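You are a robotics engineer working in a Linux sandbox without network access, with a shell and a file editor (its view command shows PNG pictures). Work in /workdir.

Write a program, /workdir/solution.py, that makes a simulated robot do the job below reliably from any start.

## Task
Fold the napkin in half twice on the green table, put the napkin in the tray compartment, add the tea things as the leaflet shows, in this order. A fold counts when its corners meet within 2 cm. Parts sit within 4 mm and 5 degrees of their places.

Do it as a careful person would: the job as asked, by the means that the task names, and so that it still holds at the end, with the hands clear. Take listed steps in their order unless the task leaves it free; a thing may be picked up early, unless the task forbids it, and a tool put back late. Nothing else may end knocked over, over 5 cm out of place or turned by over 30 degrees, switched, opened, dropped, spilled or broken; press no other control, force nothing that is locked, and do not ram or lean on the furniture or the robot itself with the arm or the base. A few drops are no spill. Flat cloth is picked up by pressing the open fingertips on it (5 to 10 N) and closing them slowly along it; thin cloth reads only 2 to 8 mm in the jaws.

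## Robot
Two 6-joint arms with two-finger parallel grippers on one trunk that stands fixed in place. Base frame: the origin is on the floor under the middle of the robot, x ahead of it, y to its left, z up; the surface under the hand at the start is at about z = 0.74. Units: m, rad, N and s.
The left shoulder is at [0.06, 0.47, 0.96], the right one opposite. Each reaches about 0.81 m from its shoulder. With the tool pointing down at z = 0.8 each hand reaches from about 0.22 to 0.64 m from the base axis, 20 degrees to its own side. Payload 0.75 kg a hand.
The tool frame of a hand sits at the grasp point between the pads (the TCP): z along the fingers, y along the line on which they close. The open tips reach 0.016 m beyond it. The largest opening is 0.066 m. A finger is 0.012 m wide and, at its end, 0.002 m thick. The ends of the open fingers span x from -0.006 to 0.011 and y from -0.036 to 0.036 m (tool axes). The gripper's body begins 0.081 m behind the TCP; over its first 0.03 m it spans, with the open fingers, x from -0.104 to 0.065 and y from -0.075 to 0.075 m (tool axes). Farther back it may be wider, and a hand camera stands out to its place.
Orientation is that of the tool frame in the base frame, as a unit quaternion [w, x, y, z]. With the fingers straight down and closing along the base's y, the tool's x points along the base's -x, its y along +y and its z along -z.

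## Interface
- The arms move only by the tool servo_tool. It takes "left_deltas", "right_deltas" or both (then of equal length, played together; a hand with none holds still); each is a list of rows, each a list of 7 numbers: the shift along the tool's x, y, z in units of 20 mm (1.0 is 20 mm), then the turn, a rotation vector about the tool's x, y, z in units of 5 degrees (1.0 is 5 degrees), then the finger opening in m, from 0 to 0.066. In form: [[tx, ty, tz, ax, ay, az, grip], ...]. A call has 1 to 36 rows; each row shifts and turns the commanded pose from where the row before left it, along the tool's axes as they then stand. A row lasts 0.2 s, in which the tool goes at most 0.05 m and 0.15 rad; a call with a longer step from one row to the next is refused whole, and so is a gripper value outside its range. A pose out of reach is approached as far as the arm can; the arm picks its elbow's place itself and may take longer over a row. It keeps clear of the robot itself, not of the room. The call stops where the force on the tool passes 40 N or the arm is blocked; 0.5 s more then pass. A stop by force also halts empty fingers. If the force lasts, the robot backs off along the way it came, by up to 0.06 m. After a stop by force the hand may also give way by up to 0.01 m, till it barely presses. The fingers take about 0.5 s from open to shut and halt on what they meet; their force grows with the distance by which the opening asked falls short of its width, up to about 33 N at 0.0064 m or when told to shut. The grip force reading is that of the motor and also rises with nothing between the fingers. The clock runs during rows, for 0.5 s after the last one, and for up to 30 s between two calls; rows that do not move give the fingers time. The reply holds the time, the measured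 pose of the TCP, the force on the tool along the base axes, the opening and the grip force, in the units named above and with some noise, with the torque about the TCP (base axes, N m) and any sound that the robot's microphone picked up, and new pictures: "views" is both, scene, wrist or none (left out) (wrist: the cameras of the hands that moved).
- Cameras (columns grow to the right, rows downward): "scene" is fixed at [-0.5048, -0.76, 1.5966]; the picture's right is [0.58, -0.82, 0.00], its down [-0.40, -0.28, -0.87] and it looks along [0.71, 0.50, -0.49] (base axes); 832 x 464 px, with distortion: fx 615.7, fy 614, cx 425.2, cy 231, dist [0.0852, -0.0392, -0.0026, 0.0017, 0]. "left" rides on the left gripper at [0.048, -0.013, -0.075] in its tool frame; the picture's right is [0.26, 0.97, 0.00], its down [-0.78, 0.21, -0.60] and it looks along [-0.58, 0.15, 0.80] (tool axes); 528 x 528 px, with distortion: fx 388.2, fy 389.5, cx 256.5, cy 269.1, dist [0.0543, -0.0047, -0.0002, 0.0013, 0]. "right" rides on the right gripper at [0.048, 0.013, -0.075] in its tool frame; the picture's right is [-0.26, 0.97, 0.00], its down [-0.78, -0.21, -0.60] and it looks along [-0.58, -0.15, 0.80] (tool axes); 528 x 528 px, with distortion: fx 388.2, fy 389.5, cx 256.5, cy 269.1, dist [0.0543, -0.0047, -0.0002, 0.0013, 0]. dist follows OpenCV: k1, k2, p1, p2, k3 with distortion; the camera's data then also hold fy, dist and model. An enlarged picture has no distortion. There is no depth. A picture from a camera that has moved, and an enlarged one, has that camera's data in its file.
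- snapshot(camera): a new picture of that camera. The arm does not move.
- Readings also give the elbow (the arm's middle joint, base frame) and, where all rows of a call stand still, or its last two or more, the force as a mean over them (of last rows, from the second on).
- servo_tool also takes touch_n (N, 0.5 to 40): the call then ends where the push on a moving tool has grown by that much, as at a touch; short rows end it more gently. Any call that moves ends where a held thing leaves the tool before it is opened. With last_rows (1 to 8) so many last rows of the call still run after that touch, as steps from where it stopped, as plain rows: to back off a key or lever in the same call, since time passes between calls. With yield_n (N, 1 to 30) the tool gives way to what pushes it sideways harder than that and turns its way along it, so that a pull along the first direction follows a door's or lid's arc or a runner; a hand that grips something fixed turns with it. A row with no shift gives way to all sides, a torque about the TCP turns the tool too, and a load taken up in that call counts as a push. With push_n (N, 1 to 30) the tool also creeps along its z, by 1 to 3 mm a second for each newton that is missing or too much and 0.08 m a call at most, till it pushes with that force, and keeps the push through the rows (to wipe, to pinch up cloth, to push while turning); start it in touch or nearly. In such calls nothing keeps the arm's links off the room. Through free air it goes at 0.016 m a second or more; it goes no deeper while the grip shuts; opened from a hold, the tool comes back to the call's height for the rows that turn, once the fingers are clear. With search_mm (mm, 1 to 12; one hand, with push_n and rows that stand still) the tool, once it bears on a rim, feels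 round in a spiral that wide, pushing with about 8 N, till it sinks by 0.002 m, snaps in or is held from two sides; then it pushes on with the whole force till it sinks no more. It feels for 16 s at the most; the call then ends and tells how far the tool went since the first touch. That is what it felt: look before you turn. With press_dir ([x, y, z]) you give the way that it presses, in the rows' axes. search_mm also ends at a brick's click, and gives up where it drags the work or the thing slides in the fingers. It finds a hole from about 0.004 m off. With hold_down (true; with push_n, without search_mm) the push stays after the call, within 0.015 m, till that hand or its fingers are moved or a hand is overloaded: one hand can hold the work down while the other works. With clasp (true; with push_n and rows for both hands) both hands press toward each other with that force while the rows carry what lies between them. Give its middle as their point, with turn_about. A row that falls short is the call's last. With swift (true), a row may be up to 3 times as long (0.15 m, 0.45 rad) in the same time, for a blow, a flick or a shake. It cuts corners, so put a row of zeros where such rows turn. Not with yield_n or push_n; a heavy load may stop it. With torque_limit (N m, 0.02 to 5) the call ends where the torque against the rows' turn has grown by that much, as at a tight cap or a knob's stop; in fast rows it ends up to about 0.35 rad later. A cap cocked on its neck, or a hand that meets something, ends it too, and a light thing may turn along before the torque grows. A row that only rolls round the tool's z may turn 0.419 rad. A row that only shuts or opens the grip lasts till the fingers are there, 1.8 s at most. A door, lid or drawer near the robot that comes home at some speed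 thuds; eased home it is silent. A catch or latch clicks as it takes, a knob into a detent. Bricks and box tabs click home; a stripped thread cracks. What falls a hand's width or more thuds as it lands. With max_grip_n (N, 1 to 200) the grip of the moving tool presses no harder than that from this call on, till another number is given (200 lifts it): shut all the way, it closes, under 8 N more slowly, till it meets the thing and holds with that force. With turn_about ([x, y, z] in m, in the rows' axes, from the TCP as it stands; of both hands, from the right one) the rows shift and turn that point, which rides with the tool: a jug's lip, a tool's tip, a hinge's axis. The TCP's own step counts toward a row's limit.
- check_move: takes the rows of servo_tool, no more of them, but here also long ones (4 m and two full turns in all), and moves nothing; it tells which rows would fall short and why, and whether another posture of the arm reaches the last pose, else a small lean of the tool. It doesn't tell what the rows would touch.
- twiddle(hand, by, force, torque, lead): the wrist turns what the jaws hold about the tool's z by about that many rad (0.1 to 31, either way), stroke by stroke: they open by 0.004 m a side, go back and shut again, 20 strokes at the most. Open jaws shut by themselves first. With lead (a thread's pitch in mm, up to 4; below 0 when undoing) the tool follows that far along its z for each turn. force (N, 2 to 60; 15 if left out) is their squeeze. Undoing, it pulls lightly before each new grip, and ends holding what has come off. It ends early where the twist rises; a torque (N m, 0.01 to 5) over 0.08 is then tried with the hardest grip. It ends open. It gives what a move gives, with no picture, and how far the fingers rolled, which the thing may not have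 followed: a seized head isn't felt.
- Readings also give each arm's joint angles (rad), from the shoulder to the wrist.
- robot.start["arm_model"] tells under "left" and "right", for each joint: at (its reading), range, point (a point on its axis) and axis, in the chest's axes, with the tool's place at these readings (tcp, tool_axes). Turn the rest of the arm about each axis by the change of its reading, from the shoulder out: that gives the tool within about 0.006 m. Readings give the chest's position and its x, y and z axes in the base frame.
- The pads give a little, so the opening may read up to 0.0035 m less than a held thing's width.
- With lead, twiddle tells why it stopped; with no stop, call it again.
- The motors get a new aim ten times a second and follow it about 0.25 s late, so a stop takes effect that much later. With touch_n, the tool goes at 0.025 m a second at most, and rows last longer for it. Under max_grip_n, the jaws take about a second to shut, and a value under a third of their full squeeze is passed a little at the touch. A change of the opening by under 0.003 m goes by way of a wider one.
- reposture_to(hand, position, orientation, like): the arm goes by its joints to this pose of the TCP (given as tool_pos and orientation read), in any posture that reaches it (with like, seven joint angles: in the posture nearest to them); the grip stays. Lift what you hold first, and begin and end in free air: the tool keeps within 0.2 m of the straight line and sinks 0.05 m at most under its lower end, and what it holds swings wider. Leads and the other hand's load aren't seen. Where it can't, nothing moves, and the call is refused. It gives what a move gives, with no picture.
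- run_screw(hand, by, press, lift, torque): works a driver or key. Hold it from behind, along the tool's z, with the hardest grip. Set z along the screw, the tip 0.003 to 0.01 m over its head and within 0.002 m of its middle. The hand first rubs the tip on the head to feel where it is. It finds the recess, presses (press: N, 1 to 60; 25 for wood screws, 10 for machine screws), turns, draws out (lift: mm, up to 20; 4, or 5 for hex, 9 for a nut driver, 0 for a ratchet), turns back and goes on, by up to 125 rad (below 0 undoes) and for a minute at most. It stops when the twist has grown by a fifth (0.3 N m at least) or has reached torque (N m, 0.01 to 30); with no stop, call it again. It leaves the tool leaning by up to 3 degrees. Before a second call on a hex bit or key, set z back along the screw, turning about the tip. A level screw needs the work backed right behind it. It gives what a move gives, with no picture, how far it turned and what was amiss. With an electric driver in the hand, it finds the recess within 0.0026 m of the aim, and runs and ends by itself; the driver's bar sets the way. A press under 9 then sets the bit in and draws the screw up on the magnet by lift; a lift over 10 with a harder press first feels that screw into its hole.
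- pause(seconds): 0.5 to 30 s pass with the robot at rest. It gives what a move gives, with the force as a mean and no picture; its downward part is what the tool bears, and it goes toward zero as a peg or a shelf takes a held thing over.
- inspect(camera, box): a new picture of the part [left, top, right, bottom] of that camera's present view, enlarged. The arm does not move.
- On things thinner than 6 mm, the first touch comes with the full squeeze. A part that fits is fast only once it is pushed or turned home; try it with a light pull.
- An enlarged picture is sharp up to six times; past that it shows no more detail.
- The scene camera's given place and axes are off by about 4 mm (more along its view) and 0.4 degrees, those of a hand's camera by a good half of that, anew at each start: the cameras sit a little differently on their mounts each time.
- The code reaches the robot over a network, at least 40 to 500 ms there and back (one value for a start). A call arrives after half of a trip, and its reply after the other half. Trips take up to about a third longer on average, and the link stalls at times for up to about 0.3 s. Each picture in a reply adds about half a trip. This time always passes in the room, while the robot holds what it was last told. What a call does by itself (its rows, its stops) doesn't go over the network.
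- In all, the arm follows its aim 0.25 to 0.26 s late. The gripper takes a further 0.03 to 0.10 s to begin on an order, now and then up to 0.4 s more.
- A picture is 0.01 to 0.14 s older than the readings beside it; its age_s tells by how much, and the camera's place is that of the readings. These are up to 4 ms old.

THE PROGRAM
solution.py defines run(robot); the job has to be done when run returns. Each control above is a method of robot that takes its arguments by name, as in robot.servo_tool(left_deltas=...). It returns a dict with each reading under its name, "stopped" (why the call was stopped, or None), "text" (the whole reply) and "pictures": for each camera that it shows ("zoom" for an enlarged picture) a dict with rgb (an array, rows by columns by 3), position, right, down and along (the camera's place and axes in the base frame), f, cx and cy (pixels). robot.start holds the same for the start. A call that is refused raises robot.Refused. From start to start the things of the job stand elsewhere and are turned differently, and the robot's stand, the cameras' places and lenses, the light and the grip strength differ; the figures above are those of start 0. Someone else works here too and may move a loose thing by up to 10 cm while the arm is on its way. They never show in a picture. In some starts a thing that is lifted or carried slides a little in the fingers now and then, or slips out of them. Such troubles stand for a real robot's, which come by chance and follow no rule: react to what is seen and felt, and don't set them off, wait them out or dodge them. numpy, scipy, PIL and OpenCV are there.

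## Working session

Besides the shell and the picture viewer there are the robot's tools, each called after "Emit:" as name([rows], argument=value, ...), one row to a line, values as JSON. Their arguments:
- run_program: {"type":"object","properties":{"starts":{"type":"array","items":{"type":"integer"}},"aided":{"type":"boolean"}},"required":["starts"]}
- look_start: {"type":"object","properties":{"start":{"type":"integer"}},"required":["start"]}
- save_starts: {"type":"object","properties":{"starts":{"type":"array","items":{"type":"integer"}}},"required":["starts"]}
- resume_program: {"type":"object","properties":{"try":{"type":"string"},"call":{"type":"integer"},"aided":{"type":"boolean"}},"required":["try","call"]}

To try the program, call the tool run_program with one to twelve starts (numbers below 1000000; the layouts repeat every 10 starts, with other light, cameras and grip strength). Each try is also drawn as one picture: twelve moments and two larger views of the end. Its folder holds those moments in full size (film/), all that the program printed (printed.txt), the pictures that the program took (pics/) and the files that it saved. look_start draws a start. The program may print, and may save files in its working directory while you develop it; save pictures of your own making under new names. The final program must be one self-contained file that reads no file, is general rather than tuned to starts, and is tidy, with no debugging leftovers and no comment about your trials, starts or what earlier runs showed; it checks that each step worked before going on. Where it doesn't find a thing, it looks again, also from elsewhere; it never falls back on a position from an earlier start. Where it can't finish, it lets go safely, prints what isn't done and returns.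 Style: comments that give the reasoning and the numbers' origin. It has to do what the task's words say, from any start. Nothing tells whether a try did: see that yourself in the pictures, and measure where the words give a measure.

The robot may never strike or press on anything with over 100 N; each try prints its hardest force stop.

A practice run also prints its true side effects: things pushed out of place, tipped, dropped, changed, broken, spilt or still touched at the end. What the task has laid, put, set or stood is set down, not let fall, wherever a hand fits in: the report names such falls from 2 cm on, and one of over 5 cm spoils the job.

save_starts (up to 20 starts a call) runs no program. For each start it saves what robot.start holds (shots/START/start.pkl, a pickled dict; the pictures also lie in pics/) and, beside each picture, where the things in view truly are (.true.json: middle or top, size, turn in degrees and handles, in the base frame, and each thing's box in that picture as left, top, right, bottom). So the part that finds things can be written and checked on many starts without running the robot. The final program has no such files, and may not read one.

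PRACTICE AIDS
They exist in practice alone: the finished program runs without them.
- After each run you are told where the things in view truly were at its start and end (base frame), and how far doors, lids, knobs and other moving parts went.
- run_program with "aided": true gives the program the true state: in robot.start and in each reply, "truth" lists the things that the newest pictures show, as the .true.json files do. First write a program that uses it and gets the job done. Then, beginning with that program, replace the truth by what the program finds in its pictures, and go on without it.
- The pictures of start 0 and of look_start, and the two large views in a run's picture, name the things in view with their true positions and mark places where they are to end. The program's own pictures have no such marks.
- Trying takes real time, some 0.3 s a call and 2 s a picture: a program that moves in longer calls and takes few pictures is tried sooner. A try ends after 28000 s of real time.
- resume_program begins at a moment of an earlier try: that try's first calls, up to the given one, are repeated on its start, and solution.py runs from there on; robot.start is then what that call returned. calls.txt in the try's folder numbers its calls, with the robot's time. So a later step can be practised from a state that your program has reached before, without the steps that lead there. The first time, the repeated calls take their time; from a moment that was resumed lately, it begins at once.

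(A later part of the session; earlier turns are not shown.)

Emit:
run_program(starts=[220,221,222,223,224,225,226,227,228,229])

```text
start 220: the program ran to its end; ended at 577 s after 332 calls; force stops 0; side effects: none; picture: runs/107_start220/film.png
truly, at the start (base frame, m): napkin middle [0.474, 0.04, 0.74], its own corners [[0.306, 0.191, 0.74], [0.323, -0.128, 0.74], [0.642, -0.112, 0.74], [0.625, 0.208, 0.74]], 100% lying open; green table top [0.614, 0.0, 0.74], turned -90.0 degrees; tray compartment top [0.418, -0.315, 0.746], turned -90.0 degrees; pink tea beaker middle [0.648, 0.395, 0.785], turned -105.0 degrees; steel tea strainer middle [0.472, 0.388, 0.773], turned -102.0 degrees; panda lid middle [0.336, 0.433, 0.759], turned -76.0 degrees; green tea caddy middle [0.578, 0.281, 0.771], turned -62.0 degrees; yellow sugar pot middle [0.427, 0.282, 0.766], turned -114.0 degrees; yellow sugar lid middle [0.343, 0.269, 0.755], turned -60.0 degrees; bamboo tea tray middle [0.466, -0.315, 0.752], turned -90.0 degrees
truly, at the end (base frame, m): napkin middle [0.41, -0.312, 0.749], its own corners [[0.467, -0.224, 0.749], [0.476, -0.23, 0.747], [0.473, -0.228, 0.746], [0.469, -0.232, 0.749]], 20% lying open; green table top [0.614, 0.0, 0.74], turned -90.0 degrees; tray compartment top [0.419, -0.315, 0.746], turned -90.0 degrees; pink tea beaker middle [0.584, -0.232, 0.791], turned -177.0 degrees; steel tea strainer middle [0.584, -0.231, 0.819], turned 180.0 degrees; panda lid middle [0.584, -0.233, 0.864], turned -89.0 degrees; green tea caddy middle [0.585, -0.317, 0.777], turned -109.0 degrees; yellow sugar pot middle [0.585, -0.398, 0.772], turned -159.0 degrees; yellow sugar lid middle [0.586, -0.397, 0.806], turned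 -135.0 degrees; bamboo tea tray middle [0.467, -0.315, 0.752], turned -90.0 degrees
The napkin is folded and in the tray, and so are the tea things.

start 221: the program ran to its end; ended at 630 s after 324 calls; force stops 0; side effects: none; picture: runs/107_start221/film.png
truly, at the start (base frame, m): napkin middle [0.474, 0.04, 0.74], its own corners [[0.306, 0.191, 0.74], [0.323, -0.128, 0.74], [0.642, -0.111, 0.74], [0.625, 0.208, 0.74]], 100% lying open; green table top [0.614, 0.0, 0.74], turned -90.0 degrees; tray compartment top [0.418, -0.315, 0.746], turned -90.0 degrees; pink tea beaker middle [0.69, 0.318, 0.785], turned -56.0 degrees; steel tea strainer middle [0.537, 0.449, 0.773], turned -92.0 degrees; panda lid middle [0.315, 0.407, 0.759], turned -72.0 degrees; green tea caddy middle [0.692, 0.176, 0.771], turned -94.0 degrees; yellow sugar pot middle [0.556, 0.322, 0.766], turned -77.0 degrees; yellow sugar lid middle [0.475, 0.318, 0.755], turned -106.0 degrees; bamboo tea tray middle [0.466, -0.315, 0.752], turned -90.0 degrees
truly, at the end (base frame, m): napkin middle [0.412, -0.314, 0.75], its own corners [[0.47, -0.235, 0.746], [0.47, -0.242, 0.747], [0.472, -0.24, 0.746], [0.468, -0.241, 0.746]], 19% lying open; green table top [0.614, 0.0, 0.74], turned -90.0 degrees; tray compartment top [0.419, -0.315, 0.746], turned -90.0 degrees; pink tea beaker middle [0.584, -0.232, 0.791], turned -132.0 degrees; steel tea strainer middle [0.585, -0.233, 0.819], turned 176.0 degrees; panda lid middle [0.584, -0.232, 0.864], turned -89.0 degrees; green tea caddy middle [0.585, -0.317, 0.777], turned -108.0 degrees; yellow sugar pot middle [0.585, -0.398, 0.772], turned -135.0 degrees; yellow sugar lid middle [0.585, -0.399, 0.806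], turned 164.0 degrees; bamboo tea tray middle [0.467, -0.315, 0.752], turned -90.0 degrees
The napkin is folded and in the tray, and so are the tea things.

start 222: the program ran to its end; ended at 609 s after 280 calls; force stops 0; side effects: none; picture: runs/107_start222/film.png
truly, at the start (base frame, m): napkin middle [0.474, 0.04, 0.74], its own corners [[0.306, 0.191, 0.74], [0.323, -0.128, 0.74], [0.642, -0.112, 0.74], [0.625, 0.208, 0.74]], 100% lying open; green table top [0.614, 0.0, 0.74], turned -90.0 degrees; tray compartment top [0.418, -0.315, 0.746], turned -90.0 degrees; pink tea beaker middle [0.648, 0.398, 0.785], turned -102.0 degrees; steel tea strainer middle [0.432, 0.388, 0.773], turned -56.0 degrees; panda lid middle [0.322, 0.419, 0.759], turned -69.0 degrees; green tea caddy middle [0.679, 0.177, 0.771], turned -85.0 degrees; yellow sugar pot middle [0.558, 0.32, 0.766], turned -127.0 degrees; yellow sugar lid middle [0.328, 0.297, 0.755], turned -123.0 degrees; bamboo tea tray middle [0.466, -0.315, 0.752], turned -90.0 degrees
truly, at the end (base frame, m): napkin middle [0.411, -0.316, 0.75], its own corners [[0.465, -0.227, 0.748], [0.477, -0.238, 0.747], [0.475, -0.235, 0.746], [0.467, -0.232, 0.748]], 20% lying open; green table top [0.614, 0.0, 0.74], turned -90.0 degrees; tray compartment top [0.418, -0.316, 0.746], turned -90.0 degrees; pink tea beaker middle [0.583, -0.232, 0.791], turned -176.0 degrees; steel tea strainer middle [0.582, -0.232, 0.819], turned -133.0 degrees; panda lid middle [0.582, -0.231, 0.864], turned -89.0 degrees; green tea caddy middle [0.584, -0.316, 0.777], turned -145.0 degrees; yellow sugar pot middle [0.584, -0.399, 0.772], turned 173.0 degrees; yellow sugar lid middle [0.584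, -0.398, 0.806], turned 162.0 degrees; bamboo tea tray middle [0.466, -0.315, 0.752], turned -90.0 degrees
The napkin is folded and in the tray, and so are the tea things.

start 223: the program ran to its end; ended at 724 s after 351 calls; force stops 1, the hardest at 40 N; side effects: none; picture: runs/107_start223/film.png
truly, at the start (base frame, m): napkin middle [0.474, 0.04, 0.74], its own corners [[0.306, 0.191, 0.74], [0.323, -0.128, 0.74], [0.642, -0.111, 0.74], [0.625, 0.208, 0.74]], 100% lying open; green table top [0.614, 0.0, 0.74], turned -90.0 degrees; tray compartment top [0.418, -0.315, 0.746], turned -90.0 degrees; pink tea beaker middle [0.556, 0.408, 0.785], turned -96.0 degrees; steel tea strainer middle [0.455, 0.405, 0.773], turned -81.0 degrees; panda lid middle [0.361, 0.439, 0.759], turned -78.0 degrees; green tea caddy middle [0.701, 0.286, 0.771], turned -100.0 degrees; yellow sugar pot middle [0.455, 0.327, 0.766], turned -74.0 degrees; yellow sugar lid middle [0.329, 0.306, 0.755], turned -61.0 degrees; bamboo tea tray middle [0.466, -0.315, 0.752], turned -90.0 degrees
truly, at the end (base frame, m): napkin middle [0.413, -0.317, 0.75], its own corners [[0.474, -0.232, 0.747], [0.484, -0.24, 0.747], [0.478, -0.237, 0.746], [0.474, -0.239, 0.748]], 20% lying open; green table top [0.614, 0.0, 0.74], turned -90.0 degrees; tray compartment top [0.417, -0.315, 0.746], turned -90.0 degrees; pink tea beaker middle [0.348, 0.006, 0.785], turned -135.0 degrees; steel tea strainer middle [0.349, 0.006, 0.813], turned -125.0 degrees; panda lid middle [0.361, 0.439, 0.759], turned -78.0 degrees; green tea caddy middle [0.701, 0.286, 0.771], turned -100.0 degrees; yellow sugar pot middle [0.455, 0.327, 0.766], turned -74.0 degrees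; yellow sugar lid middle [0.329, 0.306, 0.755], turned -61.0 degrees; bamboo tea tray middle [0.465, -0.315, 0.752], turned -90.0 degrees
Stopped: the strainer was not where it had been seen. Not done: add the strainer, add the panda lid, add the caddy, add the sugar pot, add the sugar lid.

start 224: the program ran to its end; ended at 546 s after 304 calls; force stops 0; side effects: none; picture: runs/107_start224/film.png
truly, at the start (base frame, m): napkin middle [0.474, 0.04, 0.74], its own corners [[0.306, 0.191, 0.74], [0.323, -0.128, 0.74], [0.642, -0.112, 0.74], [0.625, 0.208, 0.74]], 100% lying open; green table top [0.614, 0.0, 0.74], turned -90.0 degrees; tray compartment top [0.418, -0.315, 0.746], turned -90.0 degrees; pink tea beaker middle [0.71, 0.292, 0.785], turned -128.0 degrees; steel tea strainer middle [0.466, 0.376, 0.773], turned -95.0 degrees; panda lid middle [0.334, 0.383, 0.759], turned -76.0 degrees; green tea caddy middle [0.618, 0.296, 0.771], turned -114.0 degrees; yellow sugar pot middle [0.498, 0.294, 0.766], turned -117.0 degrees; yellow sugar lid middle [0.408, 0.267, 0.755], turned -85.0 degrees; pink sticker tin middle [0.384, 1.035, 0.748], turned -6.0 degrees; yellow crayon pack middle [0.524, 1.03, 0.748], turned 5.0 degrees
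truly, at the end (base frame, m): napkin middle [0.413, -0.307, 0.75], its own corners [[0.468, -0.226, 0.746], [0.476, -0.233, 0.747], [0.477, -0.232, 0.746], [0.467, -0.231, 0.748]], 20% lying open; green table top [0.614, 0.0, 0.74], turned -90.0 degrees; tray compartment top [0.417, -0.316, 0.746], turned -90.0 degrees; pink tea beaker middle [0.582, -0.234, 0.791], turned 154.0 degrees; steel tea strainer middle [0.582, -0.235, 0.819], turned -171.0 degrees; panda lid middle [0.582, -0.236, 0.864], turned -90.0 degrees; green tea caddy middle [0.582, -0.318, 0.777], turned -160.0 degrees; yellow sugar pot middle [0.582, -0.399, 0.772], turned -164.0 degrees; yellow sugar lid middle [0.582, -0.399, 0.806], turned -160.0 degrees; bamboo tea tray middle [0.465, -0.316, 0.752], turned -90.0 degrees
The napkin is folded and in the tray, and so are the tea things.

start 225: the program ran to its end; ended at 561 s after 303 calls; force stops 0; side effects: none; picture: runs/107_start225/film.png
truly, at the start (base frame, m): napkin middle [0.474, 0.04, 0.74], its own corners [[0.306, 0.191, 0.74], [0.323, -0.128, 0.74], [0.642, -0.112, 0.74], [0.625, 0.208, 0.74]], 100% lying open; green table top [0.614, 0.0, 0.74], turned -90.0 degrees; tray compartment top [0.418, -0.315, 0.746], turned -90.0 degrees; pink tea beaker middle [0.688, 0.423, 0.785], turned -65.0 degrees; steel tea strainer middle [0.447, 0.383, 0.773], turned -95.0 degrees; panda lid middle [0.341, 0.452, 0.759], turned -100.0 degrees; green tea caddy middle [0.634, 0.325, 0.771], turned -69.0 degrees; yellow sugar pot middle [0.551, 0.292, 0.766], turned -107.0 degrees; yellow sugar lid middle [0.313, 0.313, 0.755], turned -55.0 degrees; bamboo tea tray middle [0.466, -0.315, 0.752], turned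 -90.0 degrees; pink sticker tin middle [0.384, 1.035, 0.748], turned -6.0 degrees
truly, at the end (base frame, m): napkin middle [0.409, -0.318, 0.75], its own corners [[0.472, -0.228, 0.747], [0.476, -0.243, 0.747], [0.473, -0.245, 0.746], [0.47, -0.239, 0.748]], 20% lying open; green table top [0.614, 0.0, 0.74], turned -90.0 degrees; tray compartment top [0.419, -0.315, 0.746], turned -90.0 degrees; pink tea beaker middle [0.585, -0.234, 0.791], turned -157.0 degrees; steel tea strainer middle [0.585, -0.233, 0.819], turned 174.0 degrees; panda lid middle [0.585, -0.234, 0.864], turned -89.0 degrees; green tea caddy middle [0.585, -0.318, 0.777], turned -114.0 degrees; yellow sugar pot middle [0.584, -0.397, 0.772], turned -167.0 degrees; yellow sugar lid middle [0.585, -0.397, 0.806], turned -130.0 degrees; bamboo tea tray middle [0.467, -0.315, 0.752], turned -90.0 degrees
The napkin is folded and in the tray, and so are the tea things.

start 226: the program ran to its end; ended at 633 s after 313 calls; force stops 0; side effects: none; picture: runs/107_start226/film.png
truly, at the start (base frame, m): napkin middle [0.474, 0.04, 0.74], its own corners [[0.306, 0.191, 0.74], [0.323, -0.128, 0.74], [0.642, -0.112, 0.74], [0.625, 0.208, 0.74]], 100% lying open; green table top [0.614, 0.0, 0.74], turned -90.0 degrees; tray compartment top [0.418, -0.315, 0.746], turned -90.0 degrees; pink tea beaker middle [0.613, 0.382, 0.785], turned -85.0 degrees; steel tea strainer middle [0.499, 0.394, 0.773], turned -53.0 degrees; panda lid middle [0.314, 0.399, 0.759], turned -66.0 degrees; green tea caddy middle [0.637, 0.272, 0.771], turned -109.0 degrees; yellow sugar pot middle [0.549, 0.305, 0.766], turned -92.0 degrees; yellow sugar lid middle [0.319, 0.262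, 0.755], turned -98.0 degrees; bamboo tea tray middle [0.466, -0.315, 0.752], turned -90.0 degrees
truly, at the end (base frame, m): napkin middle [0.413, -0.31, 0.751], its own corners [[0.461, -0.231, 0.747], [0.452, -0.234, 0.751], [0.461, -0.228, 0.746], [0.462, -0.236, 0.746]], 19% lying open; green table top [0.614, 0.0, 0.74], turned -90.0 degrees; tray compartment top [0.415, -0.315, 0.746], turned -90.0 degrees; pink tea beaker middle [0.581, -0.234, 0.791], turned -162.0 degrees; steel tea strainer middle [0.582, -0.234, 0.819], turned -130.0 degrees; panda lid middle [0.582, -0.232, 0.864], turned -89.0 degrees; green tea caddy middle [0.581, -0.318, 0.777], turned -170.0 degrees; yellow sugar pot middle [0.58, -0.398, 0.772], turned -151.0 degrees; yellow sugar lid middle [0.581, -0.398, 0.806], turned -157.0 degrees; bamboo tea tray middle [0.463, -0.316, 0.752], turned -90.0 degrees
The napkin is folded and in the tray, and so are the tea things.

start 227: the program ran to its end; ended at 555 s after 307 calls; force stops 0; side effects: none; picture: runs/107_start227/film.png
truly, at the start (base frame, m): napkin middle [0.474, 0.04, 0.74], its own corners [[0.306, 0.191, 0.74], [0.323, -0.128, 0.74], [0.642, -0.112, 0.74], [0.625, 0.208, 0.74]], 100% lying open; green table top [0.614, 0.0, 0.74], turned -90.0 degrees; tray compartment top [0.418, -0.315, 0.746], turned -90.0 degrees; pink tea beaker middle [0.653, 0.32, 0.785], turned -66.0 degrees; steel tea strainer middle [0.476, 0.462, 0.773], turned -65.0 degrees; panda lid middle [0.352, 0.458, 0.759], turned -77.0 degrees; green tea caddy middle [0.695, 0.218, 0.771], turned -115.0 degrees; yellow sugar pot middle [0.521, 0.311, 0.766], turned -124.0 degrees; yellow sugar lid middle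 [0.407, 0.279, 0.755], turned -113.0 degrees
truly, at the end (base frame, m): napkin middle [0.41, -0.315, 0.75], its own corners [[0.47, -0.236, 0.747], [0.47, -0.236, 0.746], [0.474, -0.237, 0.746], [0.465, -0.239, 0.747]], 20% lying open; green table top [0.614, 0.0, 0.74], turned -90.0 degrees; tray compartment top [0.416, -0.316, 0.746], turned -90.0 degrees; pink tea beaker middle [0.583, -0.234, 0.791], turned -141.0 degrees; steel tea strainer middle [0.584, -0.234, 0.819], turned -147.0 degrees; panda lid middle [0.585, -0.234, 0.864], turned -88.0 degrees; green tea caddy middle [0.582, -0.319, 0.777], turned -130.0 degrees; yellow sugar pot middle [0.582, -0.399, 0.772], turned 178.0 degrees; yellow sugar lid middle [0.582, -0.398, 0.806], turned 172.0 degrees; bamboo tea tray middle [0.464, -0.316, 0.752], turned -90.0 degrees
The napkin is folded and in the tray, and so are the tea things.

start 228: the program ran to its end; ended at 557 s after 300 calls; force stops 0; side effects: none; picture: runs/107_start228/film.png
truly, at the start (base frame, m): napkin middle [0.524, 0.04, 0.74], its own corners [[0.356, 0.191, 0.74], [0.373, -0.128, 0.74], [0.692, -0.112, 0.74], [0.675, 0.208, 0.74]], 100% lying open; green table top [0.664, 0.0, 0.74], turned -90.0 degrees; tray compartment top [0.468, -0.315, 0.746], turned -90.0 degrees; pink tea beaker middle [0.713, 0.334, 0.785], turned -111.0 degrees; steel tea strainer middle [0.618, 0.33, 0.773], turned -75.0 degrees; panda lid middle [0.391, 0.447, 0.759], turned -68.0 degrees; green tea caddy middle [0.643, 0.245, 0.771], turned -85.0 degrees; yellow sugar pot middle [0.53, 0.33, 0.766], turned -115.0 degrees; yellow sugar lid middle [0.438, 0.332, 0.755], turned -86.0 degrees; bamboo tea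 tray middle [0.516, -0.315, 0.752], turned -90.0 degrees
truly, at the end (base frame, m): napkin middle [0.458, -0.32, 0.749], its own corners [[0.525, -0.235, 0.747], [0.522, -0.239, 0.747], [0.515, -0.237, 0.746], [0.524, -0.24, 0.748]], 21% lying open; green table top [0.664, 0.0, 0.74], turned -90.0 degrees; tray compartment top [0.466, -0.315, 0.746], turned -90.0 degrees; pink tea beaker middle [0.632, -0.233, 0.791], turned 173.0 degrees; steel tea strainer middle [0.633, -0.231, 0.819], turned -150.0 degrees; panda lid middle [0.633, -0.231, 0.864], turned -89.0 degrees; green tea caddy middle [0.631, -0.318, 0.777], turned -116.0 degrees; yellow sugar pot middle [0.631, -0.398, 0.772], turned -174.0 degrees; yellow sugar lid middle [0.63, -0.398, 0.806], turned -161.0 degrees; bamboo tea tray middle [0.514, -0.316, 0.752], turned -90.0 degrees
The napkin is folded and in the tray, and so are the tea things.

start 229: the program ran to its end; ended at 632 s after 315 calls; force stops 1, the hardest at 40 N; side effects: none; picture: runs/107_start229/film.png
truly, at the start (base frame, m): napkin middle [0.474, 0.04, 0.74], its own corners [[0.306, 0.191, 0.74], [0.323, -0.128, 0.74], [0.642, -0.112, 0.74], [0.625, 0.208, 0.74]], 100% lying open; green table top [0.614, 0.0, 0.74], turned -90.0 degrees; tray compartment top [0.418, -0.315, 0.746], turned -90.0 degrees; pink tea beaker middle [0.564, 0.424, 0.785], turned -96.0 degrees; steel tea strainer middle [0.458, 0.449, 0.773], turned -102.0 degrees; panda lid middle [0.45, 0.297, 0.759], turned -70.0 degrees; green tea caddy middle [0.674, 0.174, 0.771], turned -107.0 degrees; yellow sugar pot middle [0.569, 0.339, 0.766], turned -99.0 degrees; yellow sugar lid middle [0.317, 0.316, 0.755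], turned -110.0 degrees; bamboo tea tray middle [0.466, -0.315, 0.752], turned -90.0 degrees
truly, at the end (base frame, m): napkin middle [0.423, -0.308, 0.75], its own corners [[0.481, -0.225, 0.746], [0.484, -0.232, 0.747], [0.484, -0.23, 0.746], [0.48, -0.233, 0.75]], 20% lying open; green table top [0.614, 0.0, 0.74], turned -90.0 degrees; tray compartment top [0.418, -0.315, 0.746], turned -90.0 degrees; pink tea beaker middle [0.584, -0.232, 0.791], turned 170.0 degrees; steel tea strainer middle [0.583, -0.23, 0.819], turned 169.0 degrees; panda lid middle [0.583, -0.23, 0.864], turned -90.0 degrees; green tea caddy middle [0.584, -0.317, 0.777], turned -163.0 degrees; yellow sugar pot middle [0.583, -0.397, 0.772], turned -143.0 degrees; yellow sugar lid middle [0.584, -0.397, 0.806], turned 172.0 degrees; bamboo tea tray middle [0.466, -0.315, 0.752], turned -90.0 degrees
The napkin is folded and in the tray, and so are the tea things.
```

View /workdir/runs/107_start223/film.png

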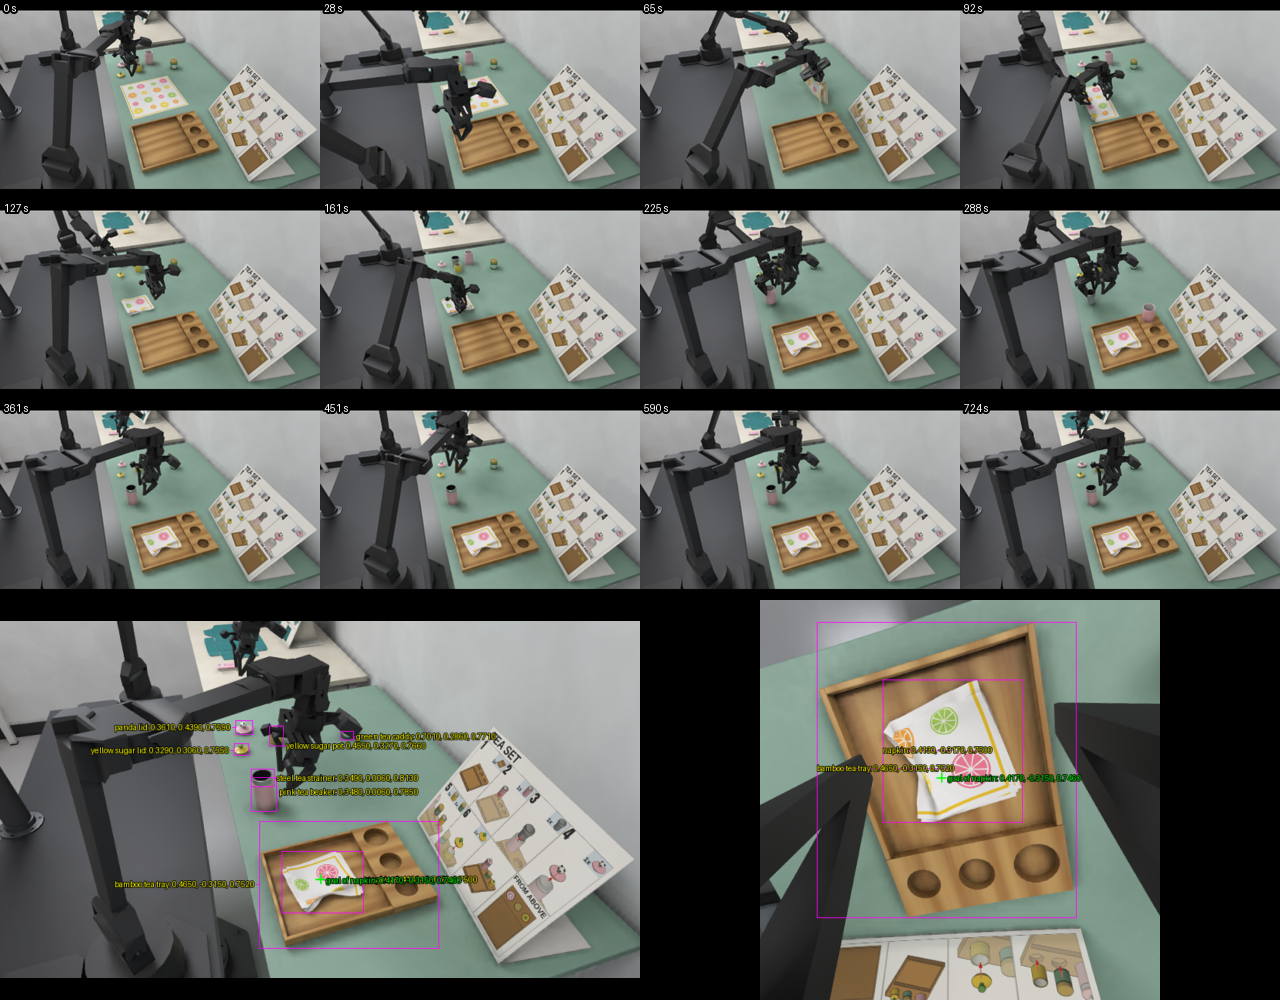

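```bash
cd /workdir; cat dev/src/g_tea.py
```

```text
# ---------------------------------------------------------------- the tea things
#
# Only the right hand reaches the tray. What it can't reach, the left hand first sets down
# between the arms. A thing is put down with the lean of the hand with which it was taken.

# In the leaflet's order: what each thing goes into, how deep, and the radius that has to enter.
LEAFLET = {"beaker": ("left recess", 0.018, 0.030), "strainer": ("beaker", 0.05, 0.0225),
           "panda lid": ("strainer", 0.007, 0.0237), "caddy": ("middle recess", 0.018, 0.025),
           "sugar pot": ("right recess", 0.018, 0.024), "sugar lid": ("sugar pot", 0.0055, 0.02)}
PAD = np.array([0.0025, 0.0, 0.005])     # midway between the pads' middles, in tool axes
# Room kept in travel beside things, over the table and over things. The arm strays by up to
# 8 mm, and a thing may slide 15 mm down the pads before it leaves them.
BESIDE, LOW, ABOVE = 0.014, 0.017, 0.025
# Where the left hand looks over its side from (mirrored for the right): x and y from its
# shoulder, and heading. Each was chosen to show the most that the fingers hide in those before.
LOOKOUTS = [(0.3, -0.2, 0), (0.3, -0.1, -75), (0.35, -0.05, -15), (0.3, -0.35, -15), (0.45, -0.2, -105)]

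# The arm, its tool's axes for taking a thing, and the (cost, axes) with which it can put it down.
Plan = namedtuple("Plan", "arm take puts")


@lru_cache
def hand_points(opening):
    """Points all over the hand, in tool axes."""
    solids = [(FINGER + [0, opening / 2, 0]) * [1, side, 1] for side in (1, -1)] + [box_corners(*b) for b in HAND]
    lines = [np.linspace(a, b, 2 + int(norm(b - a) / 0.02)) for corners in solids for a, b in combinations(corners, 2)]
    return np.unique(np.concatenate(lines), axis=0)


def opening_for(width):
    return min(width + 0.018, OPEN)


def holding(hold, axes, foot, up=UP):
    """The tool's pose, turned from axes as little as may be, that puts the held thing so."""
    hinge = np.cross(axes @ hold[1][:, 2], up)
    axes = turn(unit(hinge) * np.arcsin(norm(hinge))) @ axes
    return foot - axes @ hold[0], axes


def backed(pose, by=0.05):
    """The pose drawn back along the fingers, from where the camera shows what they will take."""
    return pose[0] - by * pose[1][:, 2], pose[1]


def wrist_turn(arm, pose):
    """By how many degrees the hand is turned from facing outward."""
    return wrap(bearing(pose[1][:, 1]) - 90 - arm.outward(pose[0]))


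class TeaSet:
    """Keeps track of the tray and the tea things, and moves the things."""

    def __init__(self, rig, tray, middle):
        self.rig, self.tray = rig, tray
        self.middle = middle     # a place on the table that both hands reach
        self.things = {}         # the pose of each thing as last seen
        self.done = []
        self.name = None         # the thing whose turn it is
        self.arm = None          # the arm whose fingers are round it
        self.hold = None         # its pose in that tool's frame while it is held

    # ---- where things are, and where they belong

    def missing(self):
        return [name for name in LEAFLET if name not in self.done]

    def seat(self, name):
        """Where a thing's foot belongs."""
        holder, depth, _ = LEAFLET[name]
        if holder in RECESSES:
            return self.tray.point(RECESSES[holder], TRAY_RIM - depth)
        return self.things[holder][0] + (SHAPES[holder].height - depth) * UP

    def twist(self, axes):
        """By how many degrees the thing has to turn from these axes: the panda faces the compartment."""
        return wrap(self.tray.heading + 180 - bearing(axes[:, 0])) if self.name == "panda lid" else 0.0

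    def sits(self):
        """Whether the thing is in its place, within the task's limits less the error of seeing."""
        foot, own = self.things[self.name]
        off = foot - self.seat(self.name)
        NOTE("sits", off, np.degrees(own[:2, 2]).round(1), self.twist(own))
        return norm(off[:2]) < 0.0035 and off[2] < 0.005 and max(np.degrees(norm(own[:, 2] - UP)),
                                                                 abs(self.twist(own))) < 3.5

    def fallen(self):
        return int(self.things[self.name][1][2, 2] < 0.7)

    def gaps(self, points):
        """For the tray, the napkin and each other thing: how far the points are beside and above it."""
        yield self.tray.distance(points), points[..., 2] - self.rig.table - TRAY_RIM
        solids = [self.tray.point(COMPARTMENT, 0.035) + 0.1 * ring(4)]
        for name in self.things.keys() - {self.name}:
            solids += list(SHAPES[name].points(self.things[name]))
        for solid in solids:
            beside, radii = (np.hypot(*(p - solid.mean(0)).T[:2]).T for p in (points, solid))
            yield beside - radii.max(), points[..., 2] - solid[:, 2].max()

    def room(self, points):
        return min(np.maximum(*gap).min() for gap in self.gaps(points))

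    def free_place(self, around):
        """A place on the table near this one, with room for a thing and the fingers."""
        places = [around + [x, y, 0] for x in (0, 0.03, 0.06) for y in np.arange(-0.06, 0.07, 0.02)]
        return max(places, key=lambda p: min(self.room(p[None]), 0.075) - 0.3 * norm(p - around))

    # ---- looking

    def others(self, name):
        """The (shape, pose) of all that may hide a thing or a recess."""
        poses = {other: (self.tray.point(place), np.eye(3)) for other, place in RECESSES.items()}
        return [(SHAPES[other], pose) for other, pose in {**poses, **self.things}.items() if other != name]

    def to_lookout(self, arm, number=0):
        """Go to a lookout; returns the middle of what it shows."""
        (x, y, heading), side = LOOKOUTS[number], SIDE[arm.name]
        place = at_height(arm.shoulder + [x, side * y, 0], self.rig.table)
        if norm(arm.pose()[0] - place - 0.3 * UP) > 0.02:
            self.travel(arm, (place + 0.3 * UP, attitude(side * heading, -15)))
        return place + 0.15 * along(side * heading)

    def survey(self):
        """Find all things that aren't yet in their places, from as many lookouts as it takes."""
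        missing, sights = self.missing(), []
        for arm in self.rig.arms.values():
            self.to_lookout(self.rig.other(arm))
            for number in range(len(LOOKOUTS)):
                middle = self.to_lookout(arm, number)
                sights.append((self.rig.look(arm.name), middle))
                for name in list(missing):
                    pose = find_shape(SHAPES[name], sights[-1:])
                    if pose and self.tray.distance(pose[0]) > 0:
                        self.things[name] = find_face(sights[-1][0], pose) if name == "panda lid" else pose
                        missing.remove(name)
                NOTE("survey", missing)
                # A later thing that stays hidden is kept clear of where it was last seen.
                if not missing or self.name not in missing and len(sights) >= 3:
                    return
        # Having slipped from a hand, it may stand on the tray or lie anywhere.
        raised = [(view, at_height(middle, z)) for view, middle in sights if view.camera == "right"
                  for z in (self.seat(self.name)[2], self.rig.table + TRAY_RIM, self.rig.table + TRAY_FLOOR + 0.003)]
        pose = find_shape(SHAPES[self.name], raised) or find_shape(SHAPES[self.name], sights + raised, guess_fallen)
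        NOTE("second pass", pose and (pose[0], pose[1][:, 2]))
        if not pose:
            raise Trouble(f"the {self.name} was not found")
        self.things[self.name] = pose

    def measure(self, view, name, pose, spread):
        """Where exactly a close view shows a thing or recess that should have this pose."""
        found, shown, fit = refit(view, SHAPES[name], pose, spread, self.others(name))
        NOTE("measure", name, found[0] - pose[0], np.degrees(found[1][:2, 2]).round(1), shown, fit)
        if shown < 0.2 or fit < max(0.45, 0.18 / shown):
            raise Trouble(f"the {name} was not where it had been seen")
        return find_face(view, found) if name == "panda lid" else found

    def check_hold(self, view):
        """Look how the thing sits in the jaws now; it may have slid."""
        p, r = self.arm.pose()
        expected = p + r @ self.hold[0], r @ self.hold[1]
        pose, shown, fit = refit(view, SHAPES[self.name], expected, LOOSE)
        NOTE("hold", (pose[0] - expected[0]) @ r, np.degrees(turn_of(pose[1] @ expected[1].T) @ r).round(1), shown, fit)
        foot, own = self.things[self.name] = pose if fit > 0.4 else expected
        self.hold = (foot - p) @ r, r.T @ own

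    def check_tray(self):
        """Look whether the tray has been moved, along with what is in it."""
        for arm in self.rig.arms.values():
            self.to_lookout(arm)
        tray = find_tray(self.rig, self.tray)
        if max(norm(tray.point(place) - self.tray.point(place)) for place in RECESSES.values()) > 0.01:
            self.tray = tray
            for name in self.done:
                self.things[name] = self.seat(name), self.things[name][1]

    def check_all(self):
        """Look over the full tray. If the topmost things are still in place, so are those under them."""
        arm, axes = self.rig.right, attitude(self.tray.heading)
        self.travel(arm, arm.stretched(self.tray.point((-0.1, 0.02), 0.24), axes))
        view = self.rig.look(arm.name)
        for name in ("panda lid", "caddy", "sugar lid"):
            pose, shown, fit = refit(view, SHAPES[name], self.things[name], STANDING, self.others(name))
            NOTE("last", name, pose[0] - self.things[name][0], shown, fit)
            if shown > 0.3 and (fit < 0.35 or norm(pose[0] - self.things[name][0]) > 0.012):
                self.done.remove(name)

    # ---- planning

    def hindrance(self, arm, grip, axes, width):
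        """How awkward it is to have the pads there: the mm of room lacking round the hand,
        plus 0.1 for each degree of lean and 0.04 for each degree that the wrist is turned."""
        position = grip - axes @ PAD
        # Lifting takes some reach, and a stretched elbow reads its friction as a large force.
        if not all(arm.reaches(position + spare, axes) for spare in (0.02 * along(arm.outward(grip)), 0.08 * UP)):
            return np.inf
        hand = position + hand_points(opening_for(width)) @ axes.T
        if hand[:, 2].min() < self.rig.table + 0.002:
            return np.inf
        return (max(0, 12 - 1e3 * self.room(hand)) + 0.1 * np.degrees(norm(axes[:, 2] + UP))
                + 0.04 * abs(wrist_turn(arm, (grip, axes))))

    def best_put(self, plan, place):
        """The plan's cheapest (cost, axes) for putting; each degree that the thing ends askew costs 0.2."""
        def askew(axes):
            own = axes @ plan.take.T @ self.things[self.name][1]
            # A thing that stays lying is easiest to stand up with its top toward the shoulder.
            return self.twist(own) if own[2, 2] > 0.5 else wrap(bearing(-own[:, 2]) - plan.arm.outward(place))

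        return min(((cost + 0.2 * abs(askew(axes)), axes) for cost, axes in plan.puts), key=lambda put: put[0])

    def plan(self, arm, place, righting=0):
        """The best Plan to bring the thing to the place, righted by so many degrees; None if none."""
        shape, (foot, own) = SHAPES[self.name], self.things[self.name]
        height, width = shape.grips[self.fallen()]
        topple = turn(unit(np.cross(UP, own[:, 2])) * np.radians(righting))
        end = place + (height * (topple.T @ own)[2, 2] - shape.points((0, topple.T @ own))[..., 2].min()) * UP
        if self.fallen():        # the jaws have to close across it, but may be rolled about it
            takes = [turn(own[:, 2] * np.radians(roll)) @ topple @ turn(UP * np.radians(bearing(own[:, 2]) + back))
                     for roll in range(-24, 25, 12) for back in (0, 180)]
            leans = range(-35, 61, 5)
        else:
            takes = [turn(UP * np.radians(arm.outward(foot) + aside)) for aside in range(-90, 91, 15)]
            leans = range(5, 56, 5)
        headings = arm.outward(place) + np.arange(-90, 91, 15)
        headings += wrap(arm.outward(foot) + self.twist(own) - headings[0], 15)
        best, least = None, np.inf
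        for lean in sorted(leans, key=abs):
            if least < 0.2 * abs(lean):
                break
            puts = [(self.hindrance(arm, end, attitude(h, lean), width), attitude(h, lean)) for h in headings]
            for take in takes:
                plan = Plan(arm, take @ attitude(0, lean), puts)
                cost = self.hindrance(arm, foot + height * own[:, 2], plan.take, width) + self.best_put(plan, place)[0]
                if cost < least:
                    best, least = plan, cost
        NOTE("plan", arm.name, self.name, least, best and [(round(bearing(a[:, 1]) - 90), round(np.degrees(np.arccos(-a[2, 2])))) for a in (best.take, self.best_put(best, place)[1])])
        return best

    def way(self, arm, goal):
        """Poses up to the goal that keep clear of everything. A held thing stays low and rather
        goes round others than over them: should it slip, it then comes to no harm."""
        start, points = arm.pose(), hand_points(arm.width if self.hold else OPEN)
        if self.hold:
            points = np.concatenate([points, *SHAPES[self.name].points(self.hold)])
        # The hand turns by way of facing outward, even if that is longer: the wrist has a stop.
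        swing = np.radians(np.diff([arm.outward(pose[0]) + wrist_turn(arm, pose) for pose in (start, goal)])) * UP
        end = goal[0], turn(-swing) @ goal[1]
        count = max(steps_between(start, end, 0.022 if self.hold else 0.036, 0.11), int(norm(swing) / 0.11))
        steps, shares = np.arange(count + 1), np.linspace(0, 1, count + 1)
        line = start[0] + shares[:, None] * (goal[0] - start[0])
        if self.hold:
            line[1:-1, 2] = line[:, 2].min()
        axes = np.array([turn(share * swing) @ between(start, end, share)[1] for share in shares])
        points = points @ axes.transpose(0, 2, 1)
        margins = np.minimum(BESIDE, 0.002 + 0.006 * np.minimum(steps, count - steps))[:, None]  # slow at the ends
        aside, ways = np.cross(UP, unit(at_height(goal[0] - start[0], 0))), []
        for bends in product((0, -0.05, 0.05, -0.1, 0.1), repeat=2):
            way = line + np.interp(shares, [0, 0.25, 0.75, 1], [0, *bends, 0])[:, None] * aside
            swept = way[:, None] + points
            lifts = [((ABOVE - above) * (beside < margins)).max(1) for beside, above in self.gaps(swept)]
            needed = way[:, 2] + np.max(lifts + [self.rig.table + LOW - swept[..., 2].min(1)], 0)
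            # A height is reached a step before it is needed, climbing 35 mm a step.
            way[:, 2] = (needed - 0.035 * np.maximum(np.abs(steps - steps[:, None]) - 1, 0)).max(1)
            length = np.linalg.norm(np.diff([start[0], *way, goal[0]], axis=0), axis=1).sum()
            ways.append((length + 3 * way[:, 2].mean(), list(zip(way, axes))))
        ways = [way for _, way in sorted(ways, key=lambda way: way[0])]
        way = next((way for way in ways if all(arm.reaches(*pose) for pose in way[2:-2:2])), ways[0])
        return [pose for pose in way if min(norm(pose[0] - start[0]), norm(pose[0] - goal[0])) > 1e-6] + [goal]

    # ---- moving

    def travel(self, arm, goal):
        if self.hold:
            self.carry(self.way(arm, goal), 0.12)
        else:
            self.rig.go({arm: self.way(arm, goal)}, speed=0.22, grip=OPEN, rest=1)

    def carry(self, path, speed):
        width = self.arm.width
        if self.rig.go({self.arm: path}, speed, "left the tool", rest=1) or self.arm.width < width - 0.007:
            self.hold = None
            raise Trouble(f"the {self.name} slipped from the hand")

    def take(self, plan):
        """Look at the thing from close by, and grip it."""
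        rig, (arm, axes, _) = self.rig, plan
        height, width = SHAPES[self.name].grips[self.fallen()]

        def grip():
            foot, own = self.things[self.name]
            return foot + height * own[:, 2] - axes @ PAD, axes

        self.to_lookout(rig.other(arm))
        self.travel(arm, backed(grip()))
        pose = self.things[self.name]
        spread = FALLEN if self.fallen() else STANDING if self.tray.distance(pose[0]) > 0 else LOOSE
        foot, own = self.things[self.name] = self.measure(rig.look(arm.name), self.name, pose, spread)
        rig.fingers([arm], opening_for(width), rows=2, rest=0, poses={arm: backed(grip(), 0.04)})
        self.arm = arm
        rig.go({arm: [grip()]}, speed=0.05, rest=1)
        if norm(arm.pose()[0] - grip()[0]) < 0.009:  # else a finger has landed on something
            rig.trim({arm: grip()}, 0.0016, 1)
            rig.fingers([arm], width - 0.009, rows=3)
        NOTE("gripped", arm.width, arm.squeeze, arm.pose()[0] - grip()[0])
        if abs(arm.width + 0.0015 - width) > 0.003:  # the pads give by about 1.5 mm
            raise Trouble(f"the {self.name} could not be gripped")
        p, r = arm.pose()
        self.hold = (foot - p) @ r - [0, (grip()[0] - p) @ r[:, 1], 0], r.T @ own  # the jaws centre it

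    def release(self):
        """Open the jaws and draw the hand back."""
        arm, self.arm, self.hold = self.arm, None, None
        arm.push = 0.0
        self.rig.fingers([arm], opening_for(arm.width + 0.002), rows=3, rest=1, poses={arm: arm.pose()})
        self.rig.go({arm: [backed(arm.pose())]}, speed=0.07, rest=1)

    def lower(self, path):
        """Go down the path slowly, and press until the thing bears; returns where its foot is."""
        self.rig.move({self.arm: path}, speed=0.02, free=False)
        self.rig.press([self.arm], 6)  # enough to overcome the joints' friction
        p, r = self.arm.pose()
        self.things[self.name] = p + r @ self.hold[0], holding(self.hold, r, p)[1] @ self.hold[1]
        return self.things[self.name][0]

    def set_down(self, place, axes):
        """Stand the held thing on the table."""
        def over(height):
            lowest = SHAPES[self.name].points((axes @ self.hold[0], axes @ self.hold[1]))[..., 2].min()
            return at_height(place - axes @ PAD, place[2] + height - lowest), axes

        self.travel(self.arm, over(LOW))
        self.check_hold(self.rig.look(self.arm.name))
        foot = self.lower([over(0.001)])
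        NOTE("set", foot - place)
        foot[2] = place[2]
        self.release()

    def hand_over(self):
        """Set the thing down between the arms. A fallen one is righted by 80 degrees, which is what
        the table leaves the hand, and from where it tips onto its foot; failing that it is turned."""
        fallen = self.fallen()
        for righting, arm in product((80, 0) if fallen else (0,), self.rig.arms.values()):
            place = self.free_place(self.middle + [0, 0.1 * fallen * SIDE[arm.name], 0])
            plan = self.plan(arm, place, righting)
            if plan:
                self.take(plan)
                self.set_down(place, self.best_put(plan, place)[1])
                return self.survey() if fallen else None
        raise Trouble(f"the {self.name} is out of reach")

    def insert(self, axes, beyond):
        """Put the held thing into its holder; returns whether it went in.

        The play is under a millimetre, less than the arm's accuracy. So the thing comes tilted
        and too far by beyond: its near edge dips in, which centres it sideways. It is drawn back till
        that edge meets the wall, and only then stood upright."""
        rig, arm, name, shape = self.rig, self.arm, self.name, SHAPES[self.name]
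        holder, depth, radius = LEAFLET[name]
        axes = turn(UP * np.radians(np.clip(self.twist(axes @ self.hold[1]), -8, 8))) @ axes
        ahead, aside = unit(at_height(-axes[:, 0], 0)), axes[:, 1]

        def station(forward, height, tilt, across=0.0):
            foot = self.seat(name) + forward * ahead + across * aside + max(depth + height, -0.002) * UP
            return holding(self.hold, axes, foot, turn(-aside * np.radians(tilt)) @ UP)

        def merit(pose):
            points = np.concatenate([hand_points(arm.width), *shape.points(self.hold)])
            room = min(self.room(pose[0] + points @ pose[1].T), 0.008)
            return arm.reaches(*pose) + room - 0.01 * norm(pose[0] - arm.pose()[0])

        # The held thing hides the holder, except from beside it, with the holder's mouth
        # 8 mm to the camera's side of the fingers.
        p, r = station(0, ABOVE, 9)
        forward = (0.008 - (self.seat(name) + depth * UP - p) @ r[:, 0]) / -(ahead @ r[:, 0])
        beside = [station(forward, ABOVE, 9, side * (2 * shape.radius + 0.01)) for side in (-1, 1)]
        self.travel(arm, max(beside, key=merit))
        view = rig.look(arm.name)
        self.check_hold(view)
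        foot = self.seat(name) - (SHAPES[holder].height - depth) * UP
        found = self.measure(view, holder, (foot, np.eye(3)), STANDING)
        if holder in RECESSES:
            self.tray.middle = self.tray.middle + at_height(found[0] - foot, 0)
        else:
            self.things[holder] = found
        # The strainer has play enough, and a lid's brim allows no more than 7 degrees.
        tilt = 0 if depth > 0.03 else 9 if depth > 0.01 else 7
        beyond *= bool(tilt)
        over = station(beyond, radius * np.sin(np.radians(tilt)) + 0.007, tilt)
        self.carry([station(beyond, 0.02, tilt), over], 0.08)
        rig.trim({arm: over}, 0.0013, 2)
        NOTE("over", arm.pose()[0] - over[0])
        WATCH2(rig, name, self.seat(name), "over")
        entry = [station(beyond, -0.004, tilt), station(-1.3 * beyond, -0.0045, tilt), station(-beyond / 2, -0.01, 0)]
        if holder == "strainer":  # it slides 3 mm each way in the beaker, so its lid draws it to the middle
            self.things[holder] = self.seat(holder), found[1]
        foot = self.lower(entry + [station(0, -depth, 0)])
        NOTE("in", foot - self.seat(name), arm.force)
        if (foot - self.seat(name))[2] < max(0.0035, depth / 2):
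            return True
        rig.press([arm], 0)
        return False

    def put_in(self, plan):
        """Put the thing in its place, and look how it sits."""
        self.take(plan)
        axes = self.best_put(plan, self.seat(self.name))[1]
        if not any(self.insert(axes, beyond) for beyond in (0.003, 0.002, 0.005)):
            raise Trouble(f"the {self.name} would not go into its place")
        self.release()
        # What has sunk in deep can't be tilted; a lid can.
        spread = UPRIGHT if LEAFLET[self.name][1] > 0.01 else LOOSE
        self.things[self.name] = self.measure(self.rig.look(plan.arm.name), self.name, self.things[self.name], spread)
        WATCH2(self.rig, self.name, self.seat(self.name), "end")

    def let_go(self):
        """Free the hand; what it holds is stood on the table."""
        if self.hold:
            place, (p, axes) = self.free_place(self.middle), self.arm.pose()
            swing = self.arm.outward(place) + 90 - bearing(axes[:, 1])
            self.set_down(place, holding(self.hold, turn(UP * np.radians(swing)) @ axes, p)[1])
        elif self.arm:
            self.release()

    def add(self, name):
        """Bring one thing to its place, looking at everything anew after whatever goes wrong."""
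        self.name = name
        for attempts_left in range(7, -1, -1):
            try:
                self.survey()
                for _ in range(6):
                    if self.sits():
                        return self.done.append(name)
                    plan = not self.fallen() and self.plan(self.rig.right, self.seat(name))
                    self.put_in(plan) if plan else self.hand_over()
                raise Trouble(f"the {name} would not sit right")
            except Trouble as trouble:
                NOTE("TROUBLE", trouble)
                self.let_go()
                if not attempts_left:
                    raise
                self.check_tray()
```

```bash
cd /workdir; D=runs/107_start223; awk '$2>280 && $2<365' $D/calls.txt | cut -c1-100 | sed 's/ s servo_tool//' | tr '\n' ';'; ls $D; ls $D/pics | grep png | tr '\n' ' '
```

```text
139 281.3;140 288.3;141 288.5 s snapshot;142 290.3;143 291.9;144 293.7;145 295.5;146 299.6;147 302.9;148 303.2 s snapshot;149 304.6;150 306.4;151 307.5;152 309.7;153 314.5;154 314.7 s snapshot;155 317.2;156 318.4;157 322.6;158 324.1;159 325.9;160 327.7;161 328.0 s snapshot;162 330.4;163 330.7 s snapshot;164 332.1;165 333.9;166 335.1;167 337.9;168 340.7;169 341.0 s snapshot;170 347.6;171 347.8 s snapshot;172 351.2;173 352.8;174 354.3;175 356.1;176 361.0;177 362.6;178 362.9 s snapshot;179 364.7;calls.txt
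film
film.png
pics
printed.txt
solution.py
000_left.png 000_right.png 000_scene.png 002_right.png 005_left.png 006_right.png 008_left.png 009_right.png 012_left.png 013_right.png 015_left.png 016_right.png 019_left.png 020_right.png 022_left.png 023_right.png 026_zoom.png 029_left.png 030_right.png 034_left.png 035_right.png 055_left.png 056_right.png 062_right.png 063_left.png 082_left.png 083_right.png 087_right.png 090_right.png 093_right.png 096_right.png 112_right.png 115_right.png 117_right.png 119_right.png 122_right.png 125_left.png 127_left.png 130_left.png 136_left.png 144_right.png 150_right.png 158_right.png 160_left.png 163_left.png 165_left.png 171_left.png 178_right.png 185_right.png 193_right.png 195_right.png 202_right.png 204_right.png 212_right.png 214_left.png 216_left.png 218_left.png 220_left.png 223_left.png 225_right.png 227_right.png 229_right.png 231_right.png 234_right.png 236_right.png 239_right.png 241_left.png 243_left.png 246_left.png 248_left.png 250_left.png 252_right.png 254_right.png 256_right.png 259_right.png 261_right.png 263_right.png 266_right.png 268_left.png 270_left.png 273_left.png 275_left.png 277_left.png 279_right.png 281_right.png 283_right.png 286_right.png 288_right.png 290_right.png 293_right.png 295_left.png 297_left.png 299_left.png 302_left.png 304_left.png 306_right.png 308_right.png 310_right.png 312_right.png 315_right.png 317_right.png 320_right.png 322_left.png 324_left.png 326_left.png 328_left.png 331_left.png 333_right.png 335_right.png 337_right.png 339_right.png 341_right.png 343_right.png 347_right.png 349_left.png 351_left.png 353_left.png 355_left.png 357_left.png 359_right.png 361_right.png 364_right.png 366_right.png 368_right.png 370_right.png 373_right.png 375_left.png 377_left.png 379_left.png 381_left.png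 384_left.png 386_right.png 388_right.png 390_right.png 392_right.png 394_right.png 396_right.png 
```

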